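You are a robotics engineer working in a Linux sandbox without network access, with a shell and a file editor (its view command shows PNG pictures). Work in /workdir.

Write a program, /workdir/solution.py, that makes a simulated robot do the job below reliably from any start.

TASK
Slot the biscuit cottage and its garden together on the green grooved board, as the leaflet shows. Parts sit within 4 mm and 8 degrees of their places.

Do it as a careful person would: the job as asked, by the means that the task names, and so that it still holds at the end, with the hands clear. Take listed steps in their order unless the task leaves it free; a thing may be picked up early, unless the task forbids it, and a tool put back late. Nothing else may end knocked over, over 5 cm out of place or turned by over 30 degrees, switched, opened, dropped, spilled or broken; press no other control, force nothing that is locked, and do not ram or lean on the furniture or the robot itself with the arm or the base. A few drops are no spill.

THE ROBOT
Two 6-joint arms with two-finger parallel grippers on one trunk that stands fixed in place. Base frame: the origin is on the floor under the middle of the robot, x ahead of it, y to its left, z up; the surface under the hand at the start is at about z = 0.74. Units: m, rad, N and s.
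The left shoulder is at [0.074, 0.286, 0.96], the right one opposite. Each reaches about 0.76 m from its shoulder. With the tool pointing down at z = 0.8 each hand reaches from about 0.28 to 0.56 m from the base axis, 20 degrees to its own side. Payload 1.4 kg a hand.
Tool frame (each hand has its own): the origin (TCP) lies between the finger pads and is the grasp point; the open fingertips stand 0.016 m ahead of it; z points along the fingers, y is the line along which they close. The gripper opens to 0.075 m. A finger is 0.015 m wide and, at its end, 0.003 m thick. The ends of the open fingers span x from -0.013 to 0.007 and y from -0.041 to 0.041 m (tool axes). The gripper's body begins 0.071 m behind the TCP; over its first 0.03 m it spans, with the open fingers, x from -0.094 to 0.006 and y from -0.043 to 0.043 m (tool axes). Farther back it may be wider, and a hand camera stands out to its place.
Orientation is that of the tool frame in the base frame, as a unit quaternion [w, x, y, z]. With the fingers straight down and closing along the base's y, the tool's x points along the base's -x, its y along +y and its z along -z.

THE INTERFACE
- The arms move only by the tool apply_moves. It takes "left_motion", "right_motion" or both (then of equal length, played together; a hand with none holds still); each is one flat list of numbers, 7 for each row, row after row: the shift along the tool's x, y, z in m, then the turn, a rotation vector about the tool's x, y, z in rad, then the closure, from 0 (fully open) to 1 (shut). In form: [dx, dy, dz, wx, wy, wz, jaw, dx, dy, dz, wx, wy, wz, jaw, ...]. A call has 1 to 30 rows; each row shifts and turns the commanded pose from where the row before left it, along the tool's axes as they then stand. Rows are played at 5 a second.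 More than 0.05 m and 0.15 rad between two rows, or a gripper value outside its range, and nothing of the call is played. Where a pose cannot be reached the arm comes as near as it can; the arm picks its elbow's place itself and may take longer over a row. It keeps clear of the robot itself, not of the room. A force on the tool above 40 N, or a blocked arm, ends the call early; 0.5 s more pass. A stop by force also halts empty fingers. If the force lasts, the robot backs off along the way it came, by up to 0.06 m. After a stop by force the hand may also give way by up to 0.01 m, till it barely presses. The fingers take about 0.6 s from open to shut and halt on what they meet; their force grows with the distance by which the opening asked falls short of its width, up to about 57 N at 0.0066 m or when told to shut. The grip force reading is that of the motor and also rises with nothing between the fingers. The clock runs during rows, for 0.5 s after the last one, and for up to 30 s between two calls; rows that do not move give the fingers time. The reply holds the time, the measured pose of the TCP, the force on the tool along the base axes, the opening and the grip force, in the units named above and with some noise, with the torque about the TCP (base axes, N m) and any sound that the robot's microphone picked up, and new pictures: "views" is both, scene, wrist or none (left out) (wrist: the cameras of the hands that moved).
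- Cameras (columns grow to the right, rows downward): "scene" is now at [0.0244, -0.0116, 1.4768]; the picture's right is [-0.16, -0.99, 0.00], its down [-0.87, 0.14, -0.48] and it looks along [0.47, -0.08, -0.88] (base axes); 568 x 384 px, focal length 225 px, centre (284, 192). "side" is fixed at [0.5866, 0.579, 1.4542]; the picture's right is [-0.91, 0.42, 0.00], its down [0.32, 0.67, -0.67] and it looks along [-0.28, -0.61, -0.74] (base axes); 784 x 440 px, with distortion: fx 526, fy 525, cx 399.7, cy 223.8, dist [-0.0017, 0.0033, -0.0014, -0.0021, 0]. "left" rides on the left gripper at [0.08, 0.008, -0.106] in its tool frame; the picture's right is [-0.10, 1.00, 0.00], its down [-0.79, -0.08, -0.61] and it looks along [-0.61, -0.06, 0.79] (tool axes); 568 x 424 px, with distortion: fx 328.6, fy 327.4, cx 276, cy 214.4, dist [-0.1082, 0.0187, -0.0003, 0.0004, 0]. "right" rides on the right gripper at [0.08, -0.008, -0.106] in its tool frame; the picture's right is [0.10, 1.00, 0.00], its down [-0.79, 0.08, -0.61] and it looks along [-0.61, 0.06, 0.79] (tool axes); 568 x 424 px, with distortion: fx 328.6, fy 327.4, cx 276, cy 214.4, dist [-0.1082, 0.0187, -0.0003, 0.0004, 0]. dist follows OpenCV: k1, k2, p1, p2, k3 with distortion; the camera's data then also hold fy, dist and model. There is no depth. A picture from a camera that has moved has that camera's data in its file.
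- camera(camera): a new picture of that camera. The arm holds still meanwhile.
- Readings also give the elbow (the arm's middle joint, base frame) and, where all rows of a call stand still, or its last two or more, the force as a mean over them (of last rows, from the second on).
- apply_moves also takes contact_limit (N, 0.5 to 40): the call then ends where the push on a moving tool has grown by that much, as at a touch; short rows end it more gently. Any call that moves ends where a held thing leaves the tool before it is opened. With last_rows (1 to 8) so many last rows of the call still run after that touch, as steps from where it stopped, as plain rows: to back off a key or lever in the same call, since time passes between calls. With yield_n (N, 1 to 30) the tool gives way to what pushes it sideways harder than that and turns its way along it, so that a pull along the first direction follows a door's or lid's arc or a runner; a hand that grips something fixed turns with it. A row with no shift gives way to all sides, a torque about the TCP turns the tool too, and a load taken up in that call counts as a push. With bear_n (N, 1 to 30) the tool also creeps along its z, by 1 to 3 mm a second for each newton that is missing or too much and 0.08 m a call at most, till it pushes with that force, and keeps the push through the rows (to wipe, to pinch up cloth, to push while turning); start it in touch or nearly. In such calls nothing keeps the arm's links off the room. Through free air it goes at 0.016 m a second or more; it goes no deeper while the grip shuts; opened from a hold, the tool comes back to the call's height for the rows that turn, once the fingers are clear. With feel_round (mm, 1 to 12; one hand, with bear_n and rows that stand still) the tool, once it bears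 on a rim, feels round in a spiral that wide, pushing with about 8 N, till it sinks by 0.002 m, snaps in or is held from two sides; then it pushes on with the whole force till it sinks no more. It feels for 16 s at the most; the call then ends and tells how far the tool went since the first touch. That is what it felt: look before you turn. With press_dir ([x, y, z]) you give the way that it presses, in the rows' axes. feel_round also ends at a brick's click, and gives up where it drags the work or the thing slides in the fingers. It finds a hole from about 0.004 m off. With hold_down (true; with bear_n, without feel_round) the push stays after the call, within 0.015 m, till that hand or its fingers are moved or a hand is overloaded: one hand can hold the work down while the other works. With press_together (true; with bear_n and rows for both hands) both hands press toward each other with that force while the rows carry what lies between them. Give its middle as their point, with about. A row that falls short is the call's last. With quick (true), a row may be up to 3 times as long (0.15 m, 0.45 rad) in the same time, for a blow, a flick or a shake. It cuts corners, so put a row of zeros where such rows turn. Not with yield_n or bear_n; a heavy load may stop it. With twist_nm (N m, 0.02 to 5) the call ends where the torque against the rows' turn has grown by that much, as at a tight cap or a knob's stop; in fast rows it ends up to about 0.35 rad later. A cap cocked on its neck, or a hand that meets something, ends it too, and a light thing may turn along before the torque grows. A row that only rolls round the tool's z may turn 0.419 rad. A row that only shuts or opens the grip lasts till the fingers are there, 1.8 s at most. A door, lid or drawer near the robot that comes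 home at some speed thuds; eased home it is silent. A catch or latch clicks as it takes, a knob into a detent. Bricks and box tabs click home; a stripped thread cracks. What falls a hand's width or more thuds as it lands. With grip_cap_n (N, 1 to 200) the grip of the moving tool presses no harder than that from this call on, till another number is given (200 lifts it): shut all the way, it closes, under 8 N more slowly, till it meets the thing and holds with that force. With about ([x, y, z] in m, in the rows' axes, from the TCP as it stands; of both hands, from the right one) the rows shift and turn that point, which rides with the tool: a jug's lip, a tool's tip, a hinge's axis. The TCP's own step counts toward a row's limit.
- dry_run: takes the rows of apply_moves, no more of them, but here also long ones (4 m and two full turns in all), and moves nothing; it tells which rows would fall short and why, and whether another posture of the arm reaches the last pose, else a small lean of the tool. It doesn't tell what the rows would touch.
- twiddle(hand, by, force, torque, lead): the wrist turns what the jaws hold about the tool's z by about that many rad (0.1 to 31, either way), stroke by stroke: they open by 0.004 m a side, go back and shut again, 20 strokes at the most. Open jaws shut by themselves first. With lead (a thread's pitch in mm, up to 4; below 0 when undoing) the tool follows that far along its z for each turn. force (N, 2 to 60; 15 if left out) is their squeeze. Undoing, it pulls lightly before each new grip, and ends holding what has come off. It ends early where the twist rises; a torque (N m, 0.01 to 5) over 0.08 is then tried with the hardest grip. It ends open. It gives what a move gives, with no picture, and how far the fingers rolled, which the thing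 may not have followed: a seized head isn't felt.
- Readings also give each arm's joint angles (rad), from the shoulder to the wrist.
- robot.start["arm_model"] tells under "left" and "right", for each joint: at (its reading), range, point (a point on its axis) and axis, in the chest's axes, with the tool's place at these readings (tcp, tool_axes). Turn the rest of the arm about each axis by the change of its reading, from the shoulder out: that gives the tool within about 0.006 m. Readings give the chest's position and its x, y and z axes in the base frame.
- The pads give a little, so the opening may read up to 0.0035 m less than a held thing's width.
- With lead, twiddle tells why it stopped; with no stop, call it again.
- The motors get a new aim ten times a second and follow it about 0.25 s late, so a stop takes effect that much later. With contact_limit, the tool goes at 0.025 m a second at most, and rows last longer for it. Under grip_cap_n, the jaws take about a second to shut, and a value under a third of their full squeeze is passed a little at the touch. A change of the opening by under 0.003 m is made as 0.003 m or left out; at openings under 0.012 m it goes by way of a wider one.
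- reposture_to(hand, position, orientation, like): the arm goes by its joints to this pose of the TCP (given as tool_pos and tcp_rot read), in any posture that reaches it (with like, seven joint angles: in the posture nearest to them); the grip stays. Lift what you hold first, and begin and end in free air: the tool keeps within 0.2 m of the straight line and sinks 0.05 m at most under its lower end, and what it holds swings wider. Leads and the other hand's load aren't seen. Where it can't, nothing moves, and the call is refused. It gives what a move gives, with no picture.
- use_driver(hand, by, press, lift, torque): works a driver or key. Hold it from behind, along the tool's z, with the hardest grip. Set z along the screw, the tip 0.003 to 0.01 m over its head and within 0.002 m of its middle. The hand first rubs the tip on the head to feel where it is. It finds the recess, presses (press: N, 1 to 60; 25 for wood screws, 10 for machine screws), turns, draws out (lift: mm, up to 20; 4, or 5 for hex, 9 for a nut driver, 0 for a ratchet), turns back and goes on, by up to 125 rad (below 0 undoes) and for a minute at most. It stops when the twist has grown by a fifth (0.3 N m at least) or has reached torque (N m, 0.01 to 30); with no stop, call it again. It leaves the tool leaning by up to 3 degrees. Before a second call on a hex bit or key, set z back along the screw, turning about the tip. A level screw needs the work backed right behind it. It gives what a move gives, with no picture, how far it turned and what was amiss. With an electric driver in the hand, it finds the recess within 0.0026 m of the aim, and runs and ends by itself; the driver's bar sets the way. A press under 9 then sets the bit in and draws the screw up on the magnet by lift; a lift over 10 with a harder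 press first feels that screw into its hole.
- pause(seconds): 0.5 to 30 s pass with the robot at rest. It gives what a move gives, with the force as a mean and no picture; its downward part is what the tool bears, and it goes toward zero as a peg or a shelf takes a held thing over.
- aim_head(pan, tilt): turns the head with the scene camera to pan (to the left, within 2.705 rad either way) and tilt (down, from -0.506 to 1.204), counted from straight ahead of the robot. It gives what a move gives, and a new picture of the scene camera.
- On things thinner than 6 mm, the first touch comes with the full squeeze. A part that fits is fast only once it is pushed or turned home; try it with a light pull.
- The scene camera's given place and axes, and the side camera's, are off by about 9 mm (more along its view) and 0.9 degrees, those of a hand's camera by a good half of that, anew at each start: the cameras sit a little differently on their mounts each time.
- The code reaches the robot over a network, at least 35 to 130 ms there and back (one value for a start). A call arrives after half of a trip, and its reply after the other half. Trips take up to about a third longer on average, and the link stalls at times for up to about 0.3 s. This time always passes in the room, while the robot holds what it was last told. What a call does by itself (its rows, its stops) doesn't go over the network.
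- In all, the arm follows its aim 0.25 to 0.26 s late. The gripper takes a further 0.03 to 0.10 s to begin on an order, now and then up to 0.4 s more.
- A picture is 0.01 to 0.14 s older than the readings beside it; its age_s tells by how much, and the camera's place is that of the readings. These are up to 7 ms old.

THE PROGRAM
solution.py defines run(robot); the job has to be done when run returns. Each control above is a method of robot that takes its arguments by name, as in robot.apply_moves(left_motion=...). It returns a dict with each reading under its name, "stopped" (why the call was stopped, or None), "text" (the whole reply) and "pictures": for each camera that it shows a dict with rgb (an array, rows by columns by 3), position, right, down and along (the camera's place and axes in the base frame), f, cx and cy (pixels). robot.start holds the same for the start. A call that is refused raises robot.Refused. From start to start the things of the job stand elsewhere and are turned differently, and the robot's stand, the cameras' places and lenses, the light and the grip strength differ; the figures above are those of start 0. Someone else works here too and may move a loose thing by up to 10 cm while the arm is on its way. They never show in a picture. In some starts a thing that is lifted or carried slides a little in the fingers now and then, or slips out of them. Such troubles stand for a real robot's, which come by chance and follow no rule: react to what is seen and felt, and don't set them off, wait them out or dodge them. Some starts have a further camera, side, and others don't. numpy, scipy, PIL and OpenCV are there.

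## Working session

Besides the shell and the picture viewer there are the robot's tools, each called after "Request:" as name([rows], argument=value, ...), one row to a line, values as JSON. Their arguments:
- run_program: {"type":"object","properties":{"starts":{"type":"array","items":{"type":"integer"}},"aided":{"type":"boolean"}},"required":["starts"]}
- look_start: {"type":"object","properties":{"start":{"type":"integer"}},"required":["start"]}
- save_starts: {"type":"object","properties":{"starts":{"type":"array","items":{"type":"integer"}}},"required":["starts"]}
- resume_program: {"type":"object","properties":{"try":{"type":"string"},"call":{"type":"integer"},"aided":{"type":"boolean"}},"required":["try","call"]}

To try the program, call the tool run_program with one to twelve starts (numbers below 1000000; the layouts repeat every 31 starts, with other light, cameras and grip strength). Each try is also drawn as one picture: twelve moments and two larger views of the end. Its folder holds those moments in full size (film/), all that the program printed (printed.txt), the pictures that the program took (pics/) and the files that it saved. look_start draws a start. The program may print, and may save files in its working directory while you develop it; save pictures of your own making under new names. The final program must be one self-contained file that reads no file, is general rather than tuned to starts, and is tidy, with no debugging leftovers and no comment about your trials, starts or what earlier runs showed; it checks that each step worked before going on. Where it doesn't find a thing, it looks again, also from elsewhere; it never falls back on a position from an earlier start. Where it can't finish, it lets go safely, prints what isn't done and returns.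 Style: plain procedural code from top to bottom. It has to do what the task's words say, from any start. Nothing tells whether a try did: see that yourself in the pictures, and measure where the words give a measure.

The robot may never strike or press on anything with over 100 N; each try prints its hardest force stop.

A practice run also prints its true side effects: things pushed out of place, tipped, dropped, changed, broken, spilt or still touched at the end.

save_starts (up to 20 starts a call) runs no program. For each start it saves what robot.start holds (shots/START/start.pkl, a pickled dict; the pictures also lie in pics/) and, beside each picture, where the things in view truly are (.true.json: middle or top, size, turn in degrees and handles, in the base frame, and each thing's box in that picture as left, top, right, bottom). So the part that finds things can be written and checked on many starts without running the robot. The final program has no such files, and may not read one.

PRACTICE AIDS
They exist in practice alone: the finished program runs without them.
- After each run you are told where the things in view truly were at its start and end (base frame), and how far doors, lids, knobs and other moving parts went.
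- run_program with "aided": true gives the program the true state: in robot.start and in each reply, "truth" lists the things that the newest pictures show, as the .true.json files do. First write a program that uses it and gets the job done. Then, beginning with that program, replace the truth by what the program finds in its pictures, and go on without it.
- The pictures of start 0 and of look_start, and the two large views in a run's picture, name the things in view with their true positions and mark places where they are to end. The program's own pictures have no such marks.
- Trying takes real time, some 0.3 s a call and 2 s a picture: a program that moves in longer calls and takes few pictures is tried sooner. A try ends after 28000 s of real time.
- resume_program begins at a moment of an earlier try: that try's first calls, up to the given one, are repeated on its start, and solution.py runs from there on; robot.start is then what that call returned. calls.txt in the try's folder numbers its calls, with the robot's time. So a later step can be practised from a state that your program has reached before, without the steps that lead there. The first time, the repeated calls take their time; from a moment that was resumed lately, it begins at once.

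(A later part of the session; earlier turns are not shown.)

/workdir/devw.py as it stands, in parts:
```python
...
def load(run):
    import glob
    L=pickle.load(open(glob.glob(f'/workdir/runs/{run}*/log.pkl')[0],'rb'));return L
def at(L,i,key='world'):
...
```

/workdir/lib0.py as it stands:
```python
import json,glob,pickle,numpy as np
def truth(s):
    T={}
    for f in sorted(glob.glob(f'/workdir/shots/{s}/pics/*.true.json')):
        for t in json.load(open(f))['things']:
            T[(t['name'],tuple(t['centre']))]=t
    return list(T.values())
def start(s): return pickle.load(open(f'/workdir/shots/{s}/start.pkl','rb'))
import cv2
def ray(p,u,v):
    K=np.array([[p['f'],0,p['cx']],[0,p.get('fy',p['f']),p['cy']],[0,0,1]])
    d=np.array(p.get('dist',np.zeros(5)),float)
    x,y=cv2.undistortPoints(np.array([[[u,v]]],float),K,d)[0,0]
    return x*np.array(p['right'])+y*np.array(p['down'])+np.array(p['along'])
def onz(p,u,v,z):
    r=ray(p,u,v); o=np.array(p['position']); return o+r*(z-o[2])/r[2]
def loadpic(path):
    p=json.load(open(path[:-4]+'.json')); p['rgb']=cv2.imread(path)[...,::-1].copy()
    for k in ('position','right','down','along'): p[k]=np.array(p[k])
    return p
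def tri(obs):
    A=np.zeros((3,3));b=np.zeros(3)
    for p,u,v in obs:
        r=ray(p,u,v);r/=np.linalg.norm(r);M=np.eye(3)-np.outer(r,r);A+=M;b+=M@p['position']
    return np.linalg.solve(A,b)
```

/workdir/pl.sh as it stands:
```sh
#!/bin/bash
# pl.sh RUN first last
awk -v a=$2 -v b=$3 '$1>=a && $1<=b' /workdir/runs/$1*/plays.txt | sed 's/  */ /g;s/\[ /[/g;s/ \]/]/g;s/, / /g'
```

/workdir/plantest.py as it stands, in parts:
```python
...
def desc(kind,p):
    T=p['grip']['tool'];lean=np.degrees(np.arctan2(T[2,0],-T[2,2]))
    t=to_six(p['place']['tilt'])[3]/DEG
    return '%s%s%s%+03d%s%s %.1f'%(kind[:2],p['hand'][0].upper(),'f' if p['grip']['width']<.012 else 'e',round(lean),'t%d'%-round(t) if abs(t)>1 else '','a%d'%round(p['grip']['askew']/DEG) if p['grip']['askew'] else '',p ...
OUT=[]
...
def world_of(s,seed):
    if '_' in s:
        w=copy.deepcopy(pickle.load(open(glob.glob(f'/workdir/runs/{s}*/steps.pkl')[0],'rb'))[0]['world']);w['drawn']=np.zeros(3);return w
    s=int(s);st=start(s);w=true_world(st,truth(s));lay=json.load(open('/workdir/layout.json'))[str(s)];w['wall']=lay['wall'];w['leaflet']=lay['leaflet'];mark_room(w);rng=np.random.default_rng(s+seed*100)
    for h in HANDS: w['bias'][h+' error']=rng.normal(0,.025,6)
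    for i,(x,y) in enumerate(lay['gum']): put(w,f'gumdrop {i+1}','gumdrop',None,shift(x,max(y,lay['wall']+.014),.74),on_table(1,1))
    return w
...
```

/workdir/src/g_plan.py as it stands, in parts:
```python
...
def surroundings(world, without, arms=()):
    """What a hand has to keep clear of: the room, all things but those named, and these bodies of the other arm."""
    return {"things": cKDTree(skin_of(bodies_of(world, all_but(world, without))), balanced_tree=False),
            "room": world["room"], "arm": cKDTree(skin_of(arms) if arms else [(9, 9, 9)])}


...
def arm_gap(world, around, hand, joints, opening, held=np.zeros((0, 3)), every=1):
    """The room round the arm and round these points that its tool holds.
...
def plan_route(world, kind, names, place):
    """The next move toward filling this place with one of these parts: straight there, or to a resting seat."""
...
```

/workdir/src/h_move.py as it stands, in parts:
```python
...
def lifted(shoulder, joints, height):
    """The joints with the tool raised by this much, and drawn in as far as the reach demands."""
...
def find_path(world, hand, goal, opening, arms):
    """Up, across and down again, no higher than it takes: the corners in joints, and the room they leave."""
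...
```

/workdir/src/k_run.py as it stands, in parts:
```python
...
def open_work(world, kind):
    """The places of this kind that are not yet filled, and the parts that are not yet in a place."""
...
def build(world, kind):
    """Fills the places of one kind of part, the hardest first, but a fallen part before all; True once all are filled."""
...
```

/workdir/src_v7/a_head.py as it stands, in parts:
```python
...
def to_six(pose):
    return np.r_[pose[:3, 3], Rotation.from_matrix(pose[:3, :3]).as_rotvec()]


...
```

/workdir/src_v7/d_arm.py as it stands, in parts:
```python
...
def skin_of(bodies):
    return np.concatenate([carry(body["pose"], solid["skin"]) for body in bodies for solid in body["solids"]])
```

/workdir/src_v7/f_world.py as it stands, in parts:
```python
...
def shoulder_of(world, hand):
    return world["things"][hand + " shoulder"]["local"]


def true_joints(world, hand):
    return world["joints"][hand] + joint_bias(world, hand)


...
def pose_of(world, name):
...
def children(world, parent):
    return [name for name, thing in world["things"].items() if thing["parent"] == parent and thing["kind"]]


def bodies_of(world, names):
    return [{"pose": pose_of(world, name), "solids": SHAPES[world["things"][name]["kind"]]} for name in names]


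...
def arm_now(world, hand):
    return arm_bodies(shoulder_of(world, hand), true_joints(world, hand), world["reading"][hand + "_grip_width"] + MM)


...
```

View /workdir/v/o.png

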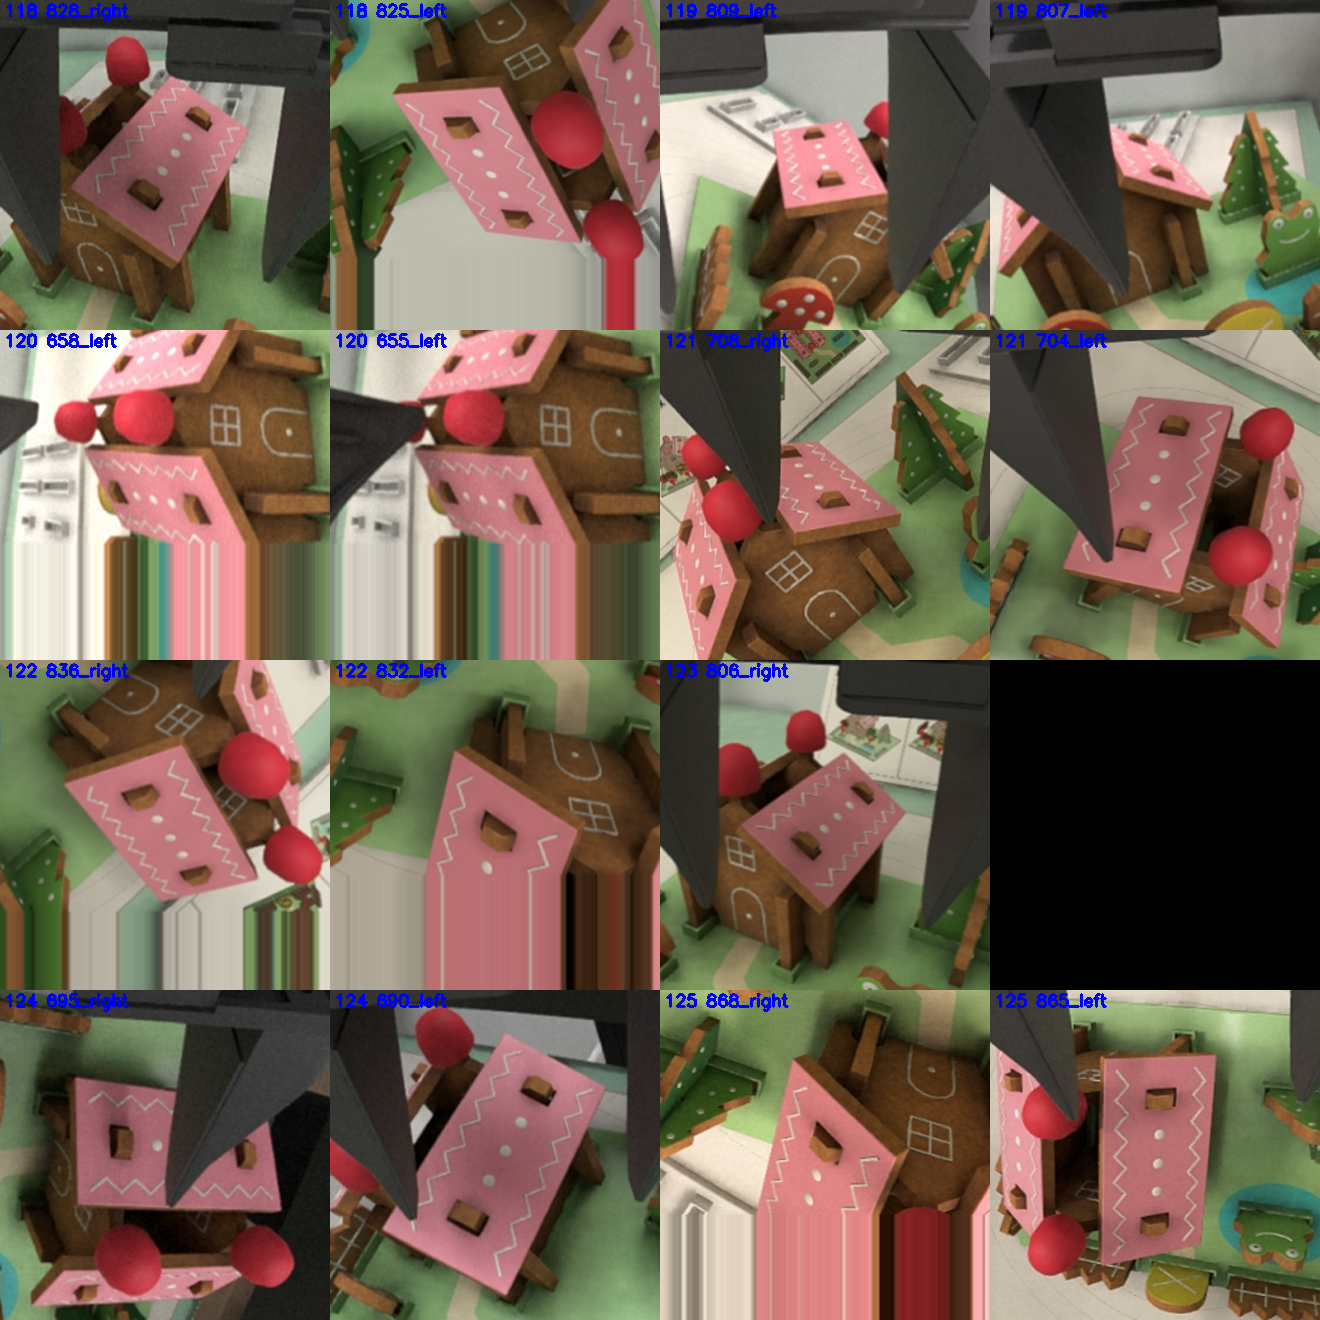

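```bash
cd /workdir; sed -n '/^1451/,$p' runs/055_start119/dev.txt | grep -v "   pic.*\(wall\|gable\|tree\|roof\|frog\|toad\|gum\|gate\)" | cut -c1-160 | grep -v "reach True\|watch" | head -90; cat runs/055_start119/printed.txt
```

```text
1451    pic 168 right board 0.68 rel 1.9 own [-0.1 -0.1  0. ] [-0. -0.  0.] 
1451    pic 168 right fence 1 0.35 rel 0.0 own [0. 0. 0.] [0. 0. 0.] 
1451  set False fence 1 misfit [13.1 22.9] pre  call 632 t 1194.3
1463   travel right True [ 0.443 -0.354  0.804] lead [-0.4 -0.5 -3.4] [-0.1  0.3 -0. ] call 634
1474   travel left True [ 0.332 -0.29   0.848] lead [-0.8  2.   1.4] [ 0.2 -0.3 -0.6] call 636
1475    pic 169 left  garden rack 0.71 rel 6.3 own [-2.  -0.6  0. ] [-0.  -0.   0.4] 
1475    pic 169 left  fence 1 0.68 rel 4.6 own [0.  1.4 0.9] [-10.6   0.4   0.4] 
1476    pic 170 right garden rack 0.97 rel 1.5 own [ 0.2 -0.2 -0. ] [-0.  -0.  -0.1] 
1476    pic 170 right fence 1 0.36 rel 0.0 own [0. 0. 0.] [0. 0. 0.] 
1476  set False fence 1 misfit [394.1  19.8] pre  call 638 t 1218.3
1481   travel left True [0.325 0.327 1.156] lead [2.2 1.6 0.7] [-0.   0.5 -0.3] call 639
1485   travel right True [ 0.432 -0.354  0.802] lead [-1.   0.5 -2.6] [-0.4  0.1 -0. ] call 640
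1491   travel left True [ 0.358 -0.265  0.847] lead [-3.8  0.4  1.5] [ 0.1 -0.3 -0.2] call 641
1492    pic 171 left  garden rack 0.76 rel 6.2 own [-0.2  0.2  0. ] [-0.   0.   0.1] 
1492    pic 171 left  fence 1 0.5 rel 2.1 own [ 0.2 -0.8  1.8] [-9.7 -0.   0.5] 
1493    pic 172 right garden rack 0.79 rel 2.7 own [ 0.1  0.1 -0. ] [ 0. -0. -0.] 
1493    pic 172 right fence 1 0.59 rel 1.4 own [-0.4 -1.2 -0.6] [-3.6  0.5 -0.3] 
1493  set False fence 1 misfit [391.2  22. ] pre  call 643 t 1234.2
1500   travel left True [0.326 0.329 1.156] lead [ 2.2 -1.1 -0.2] [ 0.2  0.4 -0.1] call 645
1511   travel right True [0.28  0.053 0.798] lead [-0.3 -0.  -4.1] [-0.3 -0.4 -0.3] call 647
1522   travel left True [0.258 0.199 0.9  ] lead [3.1 0.2 0.8] [ 0.2 -0.2 -0.3] call 648
1523    pic 173 left  board 0.69 rel 0.4 own [-0.1  0.1 -0. ] [ 0. -0. -0.] 
1523    pic 173 left  fence 1 0.41 rel 0.0 own [0. 0. 0.] [0. 0. 0.] 
1525    pic 174 right board 0.68 rel 2.2 own [-0. -0.  0.] [-0. -0. -0.] 
1525    pic 174 right fence 1 0.5 rel 0.7 own [ 0.   0.4 -0.5] [-0.7 -0.1 -0.1] 
1528    pic 175 right board 0.65 rel 1.0 own [ 0.   0.1 -0. ] [-0. -0.  0.] 
1529    pic 176 right board 0.68 rel 0.6 own [-0.  0. -0.] [-0. -0.  0.] 
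1531    pic 177 right board 0.68 rel 0.8 own [0. 0. 0.] [-0.  0.  0.] 
1531   line True 11.7/3.6/-4 7.3/2.4/-10 9.6/1.2/-10 10.1/0.8/-10
1536   lower True 10.1/0.8/-10 7.7/1.7/-4 3.3/1.0/-3 0.2/1.1/-2
1540    pic 178 left  board 0.7 rel 0.7 own [-0.2  0.3 -0. ] [ 0.  -0.  -0.1] 
1540    pic 178 left  fence 1 0.49 rel 1.0 own [ 0.1  1.1 -0. ] [ 1.7 -0.1 -0. ] 
1545    pic 179 left  board 0.66 rel 0.2 own [-0.2  0.1 -0. ] [ 0.   0.  -0.1] 
1545    pic 179 left  fence 1 0.48 rel 0.4 own [ 0.2  0.2 -0.3] [-0.4 -0.1 -0.3] 
1545  set True fence 1 misfit [0.4 0.5] pre 0.4/2.2/0 call 665 t 1276.9
1601 RAKE board [376.   -9.4 740. ] [  -0.3    0.1 -161.6] way [-0.95 -0.32] 80.0 call 665
1619   travel right True [ 0.348 -0.317  1.14 ] lead [-7.  -1.7 -3.2] [-0.1  0.   0.2] call 666
1621   travel left True [0.383 0.087 0.804] lead [-0.   1.7  3.5] [-0.6  0.1 -0.4] call 667
1623    pic 180 left  board 0.55 rel 1.4 own [-0.   0.3 -0. ] [ 0. -0. -0.] 
1666    pic 181 left  board 0.63 rel 21.9 own [-16.2   9.9   0.1] [ 0.  -0.   9.6] 
1666  raked True board [317.4 -39.6 740.3] [  -0.3    0.  -152. ]
1667 TAKE fence 2 right edge-7 at [-0. -1. 31.] tilt 0 cost 0.7 to board [-132.  -40.] call 681
1671   travel right True [ 0.383 -0.354  0.816] lead [-1.5  0.  -3.1] [-0.1  0.3 -0.3] call 682
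1672    pic 182 right garden rack 0.61 rel 4.0 own [ 0.4 -0.1 -0. ] [ 0. -0. -0.] 
1676    squeezed 66.7 11.8
1679  took True 0.0667 11.3 call 690
1683   travel left True [0.324 0.328 1.151] lead [-1.5 -0.3 -0.7] [0.6 0.  0.1] call 691
1691   travel right True [0.412 0.055 0.793] lead [-1.2 -1.2 -1.6] [-0.1  0.1 -0.3] call 692
1695   travel left True [0.314 0.146 0.87 ] lead [1.4 1.1 2. ] [-0.2 -0.1 -0.1] call 693
1696    pic 183 left  board 0.7 rel 1.2 own [ 0.2 -0.1 -0. ] [0.  0.  0.2] 
1696    pic 183 left  fence 2 0.45 rel 4.8 own [ 0.  -1.7 -1.3] [-0.1 -0.   0.4] 
1698    pic 184 right board 0.53 rel 0.9 own [-0.9 -0.   0. ] [-0.  -0.   0.1] 
1698    pic 184 right fence 2 0.55 rel 0.9 own [ 0.   0.7 -0.4] [ 0.9 -0.1 -0.1] 
1700    pic 185 right board 0.52 rel 1.2 own [-0.3  0.1  0. ] [-0. -0.  0.] 
1700   line True 15.3/3.8/-2 11.7/0.8/-5
1705   lower True 11.7/0.8/-5 7.6/0.6/-4 1.6/1.0/-5 0.5/2.0/-2
1708    pic 186 left  board 0.72 rel 0.2 own [ 0. -0. -0.] [0.  0.  0.1] 
1708    pic 186 left  fence 2 0.63 rel 0.8 own [ 0.  -0.1  0.1] [0.3 0.  0. ] 
1713    pic 187 left  board 0.71 rel 0.2 own [ 0.1  0.1 -0. ] [0. 0. 0.] 
1713    pic 187 left  fence 2 0.74 rel 0.3 own [ 0.  -0.2 -0.2] [ 0.4  0.2 -0. ] 
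1713  set True fence 2 misfit [0.4 0.5] pre 0.7/1.8/0 call 705 t 1379.8
1713 TAKE fence 3 right edge+7 at [ 0.  1. 31.] tilt 0 cost 0.5 to board [-72. -92.] call 705
1717   travel right True [ 0.428 -0.263  0.817] lead [-1.2  1.  -2.2] [-0.5  0.2  0. ] call 706
1718    pic 188 right garden rack 0.82 rel 2.6 own [ 0.2 -0.5 -0. ] [ 0. -0. -0.] 
1722    squeezed 66.3 11.4
1725  took True 0.0663 11.0 call 714
1728   travel left True [0.323 0.326 1.153] lead [-0.3  1.   1. ] [ 0.2  0.1 -0.2] call 715
1738   travel right True [0.338 0.075 0.79 ] lead [ 1.6 -1.7 -6.2] [ 0.2 -0.2 -0.2] call 717
1748   travel left True [0.261 0.265 0.884] lead [0.2 0.6 0.4] [ 0.6  0.2 -0.5] call 718
1749    pic 189 left  board 0.72 rel 3.3 own [ 0.1 -0.3 -0. ] [ 0. -0.  0.] 
1749    pic 189 left  fence 3 0.43 rel 0.0 own [0. 0. 0.] [0. 0. 0.] 
1750    pic 190 right board 0.75 rel 2.8 own [ 0.7  0.2 -0. ] [-0.   0.  -0.1] 
1750    pic 190 right fence 3 0.71 rel 2.9 own [-0.1 -0.7 -2.7] [-0.5 -0.2  0.1] 
1752    pic 191 right board 0.75 rel 0.6 own [ 0.1  0.  -0. ] [-0.  0. -0.] 
1754    pic 192 right board 0.75 rel 2.0 own [0.1 0.  0. ] [-0.  0. -0.] 
1756    pic 193 right board 0.78 rel 0.3 own [ 0.1  0.1 -0. ] [-0.  0. -0.] 
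1757    pic 194 right board 0.77 rel 0.9 own [ 0.1  0.  -0. ] [-0. -0. -0.] 
1759    pic 195 right board 0.77 rel 0.6 own [ 0.  0. -0.] [-0.  0.  0.] 
1760    pic 196 right board 0.76 rel 1.2 own [ 0.1 -0.   0. ] [-0. -0.  0.] 
1760   line True 8.9/1.5/-7 8.7/1.4/-11 10.3/1.7/-10 12.3/1.5/-8 14.7/1.7/-6 15.4/1.0/-4 14.5/0.6/-4
1765   lower True 14.5/0.6/-4 10.8/1.3/-3 3.0/1.1/-5 0.4/0.3/-3
1767    pic 197 left  board 0.75 rel 0.3 own [ 0.1 -0.3 -0. ] [ 0.  0. -0.] 
1767    pic 197 left  fence 3 0.21 rel 0.0 own [0. 0. 0.] [0. 0. 0.] 
1769    pic 198 left  board 0.74 rel 0.1 own [-0.  -0.1  0. ] [ 0. -0. -0.] 
1769    pic 198 left  fence 3 0.32 rel 0.0 own [0. 0. 0.] [0. 0. 0.] 
1770    pic 199 right board 0.78 rel 1.5 own [ 0.3 -0.2  0. ] [-0.  0. -0.] 
1770    pic 199 right fence 3 0.76 rel 0.7 own [-0.1 -0.6 -0.3] [-1.5  0.   0. ] 
1775    pic 200 left  board 0.72 rel 0.2 own [-0.  -0.2 -0. ] [ 0.  -0.  -0.1] 
1775    pic 200 left  fence 3 0.53 rel 0.5 own [ 0.3  0.1 -0.3] [ 0.1  0.1 -0.1] 
1775  set True fence 3 misfit [0.5 0.1] pre -1.6/0.6/-0 call 743 t 1435.2
```

```bash
cd /workdir; sed -n '/^1775 RAKE/,$p' runs/055_start119/dev.txt | cut -c1-160 | head -12; ./pl.sh 055_start119 667 681 | cut -c1-190; sed -n '/TAKE fence/p' runs/055_start119/dev.txt;  sed -n '/TAKE fence 1/,/^1451  set/p' runs/055_start119/dev.txt | cut -c1-150
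```

```text
1775 RAKE board [317.1 -39.5 740.3] [  -0.3    0.  -151.7] way [0.88 0.47] 70.0 call 743
1776  raked False board [317.1 -39.5 740.3] [  -0.3    0.  -151.7]
1776 REVIEW call 743
1781   watch left False dist 458.0
1786   travel left True [0.322 0.326 1.15 ] lead [-1.4  2.4  0.9] [-0.3 -0.4 -0.4] call 744
1790   travel right True [ 0.253 -0.049  0.887] lead [-1.8 -4.8 -2.5] [ 0.2 -0.2 -0.1] call 745
1790   watch right True dist 285.0
1791    pic 201 right board 0.69 rel 1.1 own [-0.4 -0.6  0. ] [ 0. -0. -0.] 
1791    pic 201 right wall 1 0.7 rel 0.2 own [-0.1  0.  -0.1] [ 0.  0. -0.] 
1791    pic 201 right wall 2 0.78 rel 0.3 own [-0.2  0.1 -0.2] [-0.2 -0.1 -0. ] 
1791    pic 201 right gable 3 0.81 rel 0.5 own [ 0.  -0.3  0.2] [-0.  -0.  -0.1] 
1791    pic 201 right gable 4 0.72 rel 0.5 own [-0.  -0.1  0.6] [ 0.6 -0.  -0.1] 
667 l t 1317.3 pos [380.8 93.9 805.6] lead [-0.4 1.7 -3.5] [0.5 0.2 0.4] dq [1. 8. 2. -2. 6. -7.] q [-0.5 0.72 1.57 0.88 0. -0.73] F [1.0 0.0 1.4] 3.0 0.1
669 l t 1319.7 pos [380.6 94.3 776.7] lead [-0.4 1.7 -2.4] [0.4 0.1 0.2] dq [1. 5. 3. -3. 6. -2.] q [-0.5 0.77 1.59 0.81 0.01 -0.74] F [-2.1 1.1 2.0] 3.0 0.1
670 l t 1321.1 pos [381.3 94. 769.9] lead [-0.9 2. -8.3] [0.4 0. -0.1] dq [1. 15. 11. -23. 5. 2.] q [-0.5 0.79 1.59 0.79 0.01 -0.74] F [0.6 0.0 4.3] 3.0 0.1
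671 l t 1322.0 pos [381.2 93.9 769.7] lead [-1.3 2.4 -12.6] [0.3 -0.1 -0.2] dq [1. 21. 19. -39. 5. 5.] q [-0.5 0.79 1.59 0.79 0.01 -0.74] F [0.3 -0.1 6.0] 3.0 0.0
672 l t 1323.8 pos [379.5 92.4 769.6] lead [-16.2 -0.8 -12.6] [0.7 2.7 -0.4] dq [-17. 26. 23. -1. -12. -9.] q [-0.51 0.75 1.66 0.71 0.02 -0.75] F [4.3 0.5 7.1] 3.0 1.0
673 l t 1325.8 pos [370. 81.1 769.6] lead [-26.3 3.2 -12.5] [0.8 5.6 -0.6] dq [-13. 32. 22. 37. -39. -3.] q [-0.55 0.72 1.71 0.67 0.04 -0.8] F [4.2 0.4 6.3] 3.0 0.3
674 l t 1327.6 pos [354.6 75.9 769.4] lead [-27.2 4.2 -12.2] [0.8 5.6 -0.5] dq [-13. 29. 28. 32. -42. -4.] q [-0.58 0.69 1.77 0.64 0.04 -0.83] F [4.7 0.6 5.9] 3.0 0.2
675 l t 1329.4 pos [339.3 69.3 769.3] lead [-28.1 5.8 -12.2] [1.1 5.7 -0.4] dq [-13. 28. 32. 32. -42. -5.] q [-0.62 0.66 1.82 0.62 0.04 -0.86] F [3.6 1.0 4.9] 3.0 0.1
676 l t 1331.2 pos [322.5 62.9 769.4] lead [-27.4 7.3 -12.3] [1.4 5.8 -0.4] dq [-11. 32. 28. 35. -43. -4.] q [-0.66 0.63 1.88 0.59 0.04 -0.9] F [3.2 0.6 6.6] 3.0 0.3
677 l t 1333.0 pos [302.8 56.5 769.2] lead [-26.4 7.5 -12.1] [1.4 5.3 -0.5] dq [-13. 31. 30. 27. -41. -4.] q [-0.7 0.6 1.93 0.57 0.04 -0.95] F [4.7 1.1 6.4] 3.0 0.5
678 l t 1334.0 pos [304.4 56.1 769.8] lead [-1.6 0.4 -0.6] [0.2 0.5 -0.4] dq [-1. 4. -3. 7. -3. 5.] q [-0.7 0.6 1.93 0.57 0.04 -0.95] F [2.4 0.9 -0.1] 3.0 0.1
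679 l t 1335.4 pos [303.2 57.6 777.3] lead [3.3 0.2 3.9] [-0.3 -0.1 -0.2] dq [7. -6. -10. 10. -3. 11.] q [-0.7 0.58 1.92 0.61 0.04 -0.95] F [-0.5 -0.1 -2.2] 3.0 0.0
680 l t 1337.2 pos [305.6 71. 802.5] lead [2.2 -0.1 4.] [-0.4 0.4 0.] dq [8. -0. -16. 19. -10. 8.] q [-0.66 0.55 1.86 0.75 0.02 -0.89] F [0.7 -1.4 -1.1] 3.0 0.1
1279 TAKE fence 4 right edge+0 at [-0. -0. 31.] tilt 0 cost 2.1 to board [132. -40.] call 565
1406 TAKE fence 1 right edge-14 at [-0. -1. 37.] tilt 0 cost 2.2 to board [ 72. -92.] call 617
1667 TAKE fence 2 right edge-7 at [-0. -1. 31.] tilt 0 cost 0.7 to board [-132.  -40.] call 681
1713 TAKE fence 3 right edge+7 at [ 0.  1. 31.] tilt 0 cost 0.5 to board [-72. -92.] call 705
1406 TAKE fence 1 right edge-14 at [-0. -1. 37.] tilt 0 cost 2.2 to board [ 72. -92.] call 617
1420   travel right True [ 0.385 -0.262  0.821] lead [-1.6 -0.6 -3.7] [-0.2  0.2 -0. ] call 618
1420    pic 166 right garden rack 0.71 rel 2.1 own [-0.4  0.1 -0. ] [-0.  -0.  -0.1] 
1420    reach True [0.1 0.8 3.1] [-0.  -0.5 -0.1] call 619
1421    reach True [ 2.1 -0.7  1.4] [0.  0.4 0.1] call 620
1422    reach True [-0.7 -0.2 -1. ] [ 0.1 -0.  -0.2] call 621
1424    squeezed 66.3 10.9
1426    reach True [ 0.7 -0.3  1.3] [-0.1  0.1  0.1] call 625
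1426  took True 0.0663 11.5 call 625
1432   travel left True [0.326 0.325 1.148] lead [-1.5  2.9 -1.5] [-0.4 -0.2  0. ] call 627
1439   travel right True [0.28  0.053 0.799] lead [-1.7  0.9 -4.1] [-0.4 -0.2 -0.3] call 629
1448   travel left True [0.28  0.242 0.874] lead [1.8 0.3 2.1] [ 0.6 -0.3 -0.5] call 630
1448   watch left True dist 338.0
1449    pic 167 left  board 0.7 rel 1.4 own [ 0. -0.  0.] [ 0.  -0.   0.1] 
1449    pic 167 left  fence 1 0.54 rel 4.5 own [-0.1  3.  -2.9] [23.1 -0.5 -0.2] 
1451    pic 168 right board 0.68 rel 1.9 own [-0.1 -0.1  0. ] [-0. -0.  0.] 
1451    pic 168 right fence 1 0.35 rel 0.0 own [0. 0. 0.] [0. 0. 0.] 
1451  set False fence 1 misfit [13.1 22.9] pre  call 632 t 1194.3
```

```bash
cd /workdir; grep -B12 -A14 '!! call 513' runs/055_start122/dev.txt | cut -c1-330; cat > v/t25.py <<'E'
import sys; sys.path.insert(0,'/workdir')
sys.argv=['x','3']
from plantest import *
w=world_of('25',3);w['front']=skin_of(bodies_of(w,children(w,None)))[:,0].min()
print(w['front'],{h:(w['bias'][h+' error']/DEG).round(1) for h in HANDS})
for kind in ORDER[:5]: print(kind,build(w,kind))
pickle.dump({k:v for k,v in w.items() if k!='robot'},open('/workdir/v/w25.pkl','wb'))
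print(OUT)
for n in children(w,None): print(n,to_six(pose_of(w,n)).round(3))
places,names=open_work(w,'roof')
for pl in places:
    t=time.time();p=plan_route(w,'roof',names,pl);print(pl[:2,3],(pose_of(w,'board')@pl)[:2,3],p and desc('roof',p),time.time()-t)
E
timeout 550 python3 v/t25.py
```

```text
1172   watch left True dist 338.0
1173    pic 131 left  gumdrop 2 0.98 rel 1.1 own [ 0.2 -0.  -0.1] [-0.1  0.2 -0. ] 
1174    pic 132 right gumdrop 2 0.6 rel 0.1 own [-0.1  0.   0. ] [-0.2  1.  -0.1] 
1176   line True 1.9/4.7/0 8.3/3.4/-3 6.9/2.2/-3 7.7/0.4/-1
1178   lower True 7.7/0.4/-1 2.0/0.6/-2 0.9/3.5/1
1179    pic 133 left  gumdrop 2 0.94 rel 0.3 own [-0.  0. -0.] [-0.1  0.3 -0. ] 
1182    reach True [ 4.7  0.6 -0.3] [-0.1  0.4 -0.1] call 510
1182    pic 134 left  gumdrop 2 1.0 rel 2.5 own [ 1.8 -0.1  0. ] [ 0. -0.  0.] 
1182  set True gumdrop 2 misfit [241.6   0.1] pre 1.0/2.6/0 call 511 t 968.1
1183 TAKE gumdrop 2 left edge+14 at [ 2.  0. 18.] tilt 0 cost 0.0 to board [-45.   1.] call 511
1183   travel right False [ 0.32  -0.108  0.795] lead [-6.3  0.1  1. ] [ 0.1 -0.5  0.3] call 511
1184   travel right False [ 0.32  -0.108  0.795] lead [-6.3  0.1  1. ] [ 0.1 -0.5  0.3] call 511
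1191   !! call 513 apply_moves None ['left hand out of reach, approached as far as the arm can: row 25 (row 25: the arm would meet the other arm; short by 0.013 m and 0.0 rad)']
1191   travel left False [ 0.343 -0.104  0.91 ] lead [0. 0. 0.] [0. 0. 0.] call 513
1191  took False 0.0358 0.1 call 513
1192 TAKE gumdrop 2 left edge-21 at [-3.  0. 18.] tilt 0 cost 0.1 to board [-45.   1.] call 513
1192   travel right False [ 0.314 -0.114  0.789] lead [-17.2  -0.9   2.7] [ 0.3 -3.1  0.2] call 513
1192   travel right False [ 0.314 -0.114  0.789] lead [-17.2  -0.9   2.7] [ 0.3 -3.1  0.2] call 513
1193   travel left False [ 0.343 -0.104  0.91 ] lead [0. 0. 0.] [0. 0. 0.] call 513
1193  took False 0.0358 0.1 call 513
1193 TAKE gumdrop 2 right edge-28 at [-5.  0. 18.] tilt 0 cost 0.2 to board [-45.   1.] call 513
1197   travel left True [0.327 0.319 1.147] lead [-2.7  7.3 -2.5] [ 0.8 -0.5 -0.7] call 514
1201   travel right True [ 0.326 -0.102  0.797] lead [-1.3 -0.7 -0.4] [-0.  -0.1  0.4] call 515
1201    pic 135 right gumdrop 2 0.92 rel 0.7 own [-0.3  0.1  0. ] [0.  0.  0.1] 
1201    reach True [1.8 0.4 0.9] [ 0.1  0.2 -0.3] call 516
1202    reach True [-0.5  0.7 -0.5] [ 0.2 -0.  -0.2] call 517
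1203    reach True [-0.4 -0.5  0.6] [-0.  -0.3  0.2] call 518
0.2871089299425125 {'left': array([-1.1, -0.1,  0.5,  0.3,  0.8, -2.5]), 'right': array([ 4. ,  0.2, -2.8, -0.3,  0. , -1.7])}
cleft tree True
wall True
pointed tree True
gable True
roof True
['waRf-42 2.2', 'RAKE bo l 80mm@178 z0', 'roRe-42t9 2.3']
board [ 0.357 -0.089  0.74   0.     0.     3.107]
house rack [ 0.565  0.16   0.74  -0.    -0.    -1.71 ]
garden rack [ 0.529 -0.328  0.74   0.     0.    -1.501]
gumdrop 1 [ 0.334 -0.405  0.74   0.     0.     0.   ]
gumdrop 2 [ 0.53  -0.462  0.74   0.     0.     0.   ]
```

```bash
cd /workdir; cat > v/t122.py <<'E'
import sys; sys.path.insert(0,'/workdir')
from devw import *
L=load('055_start122');w,v=at(L,134,'after')
print(pose_of(w,'left')[:3,3],pose_of(w,'right')[:3,3])
for arms in (arm_now(w,'left'),[]):
    p,room=find_path(w,'right',PARK['right'],.036,arms);print(room)
    around=surroundings(w,[],arms);j=true_joints(w,'right')
    print([round(arm_gap(w,around,'right',lifted(shoulder_of(w,'right'),j,h),.036),3) for h in (0,.025,.05,.085,.12,.17)])
print(find_path(w,'left',PARK['left'],.075,arm_now(w,'right'))[1])
E
python3 v/t122.py
```

```text
[ 0.4243764  -0.02306108  0.90844493] [ 0.32047119 -0.10826728  0.79517905]
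0.007133014009504279
[np.float64(0.01), np.float64(0.01), np.float64(0.01), np.float64(0.005), np.float64(0.011), np.float64(0.019)]
0.03475658800002704
[np.float64(0.01), np.float64(0.01), np.float64(0.01), np.float64(0.026), np.float64(0.029), np.float64(0.019)]
0.04
```

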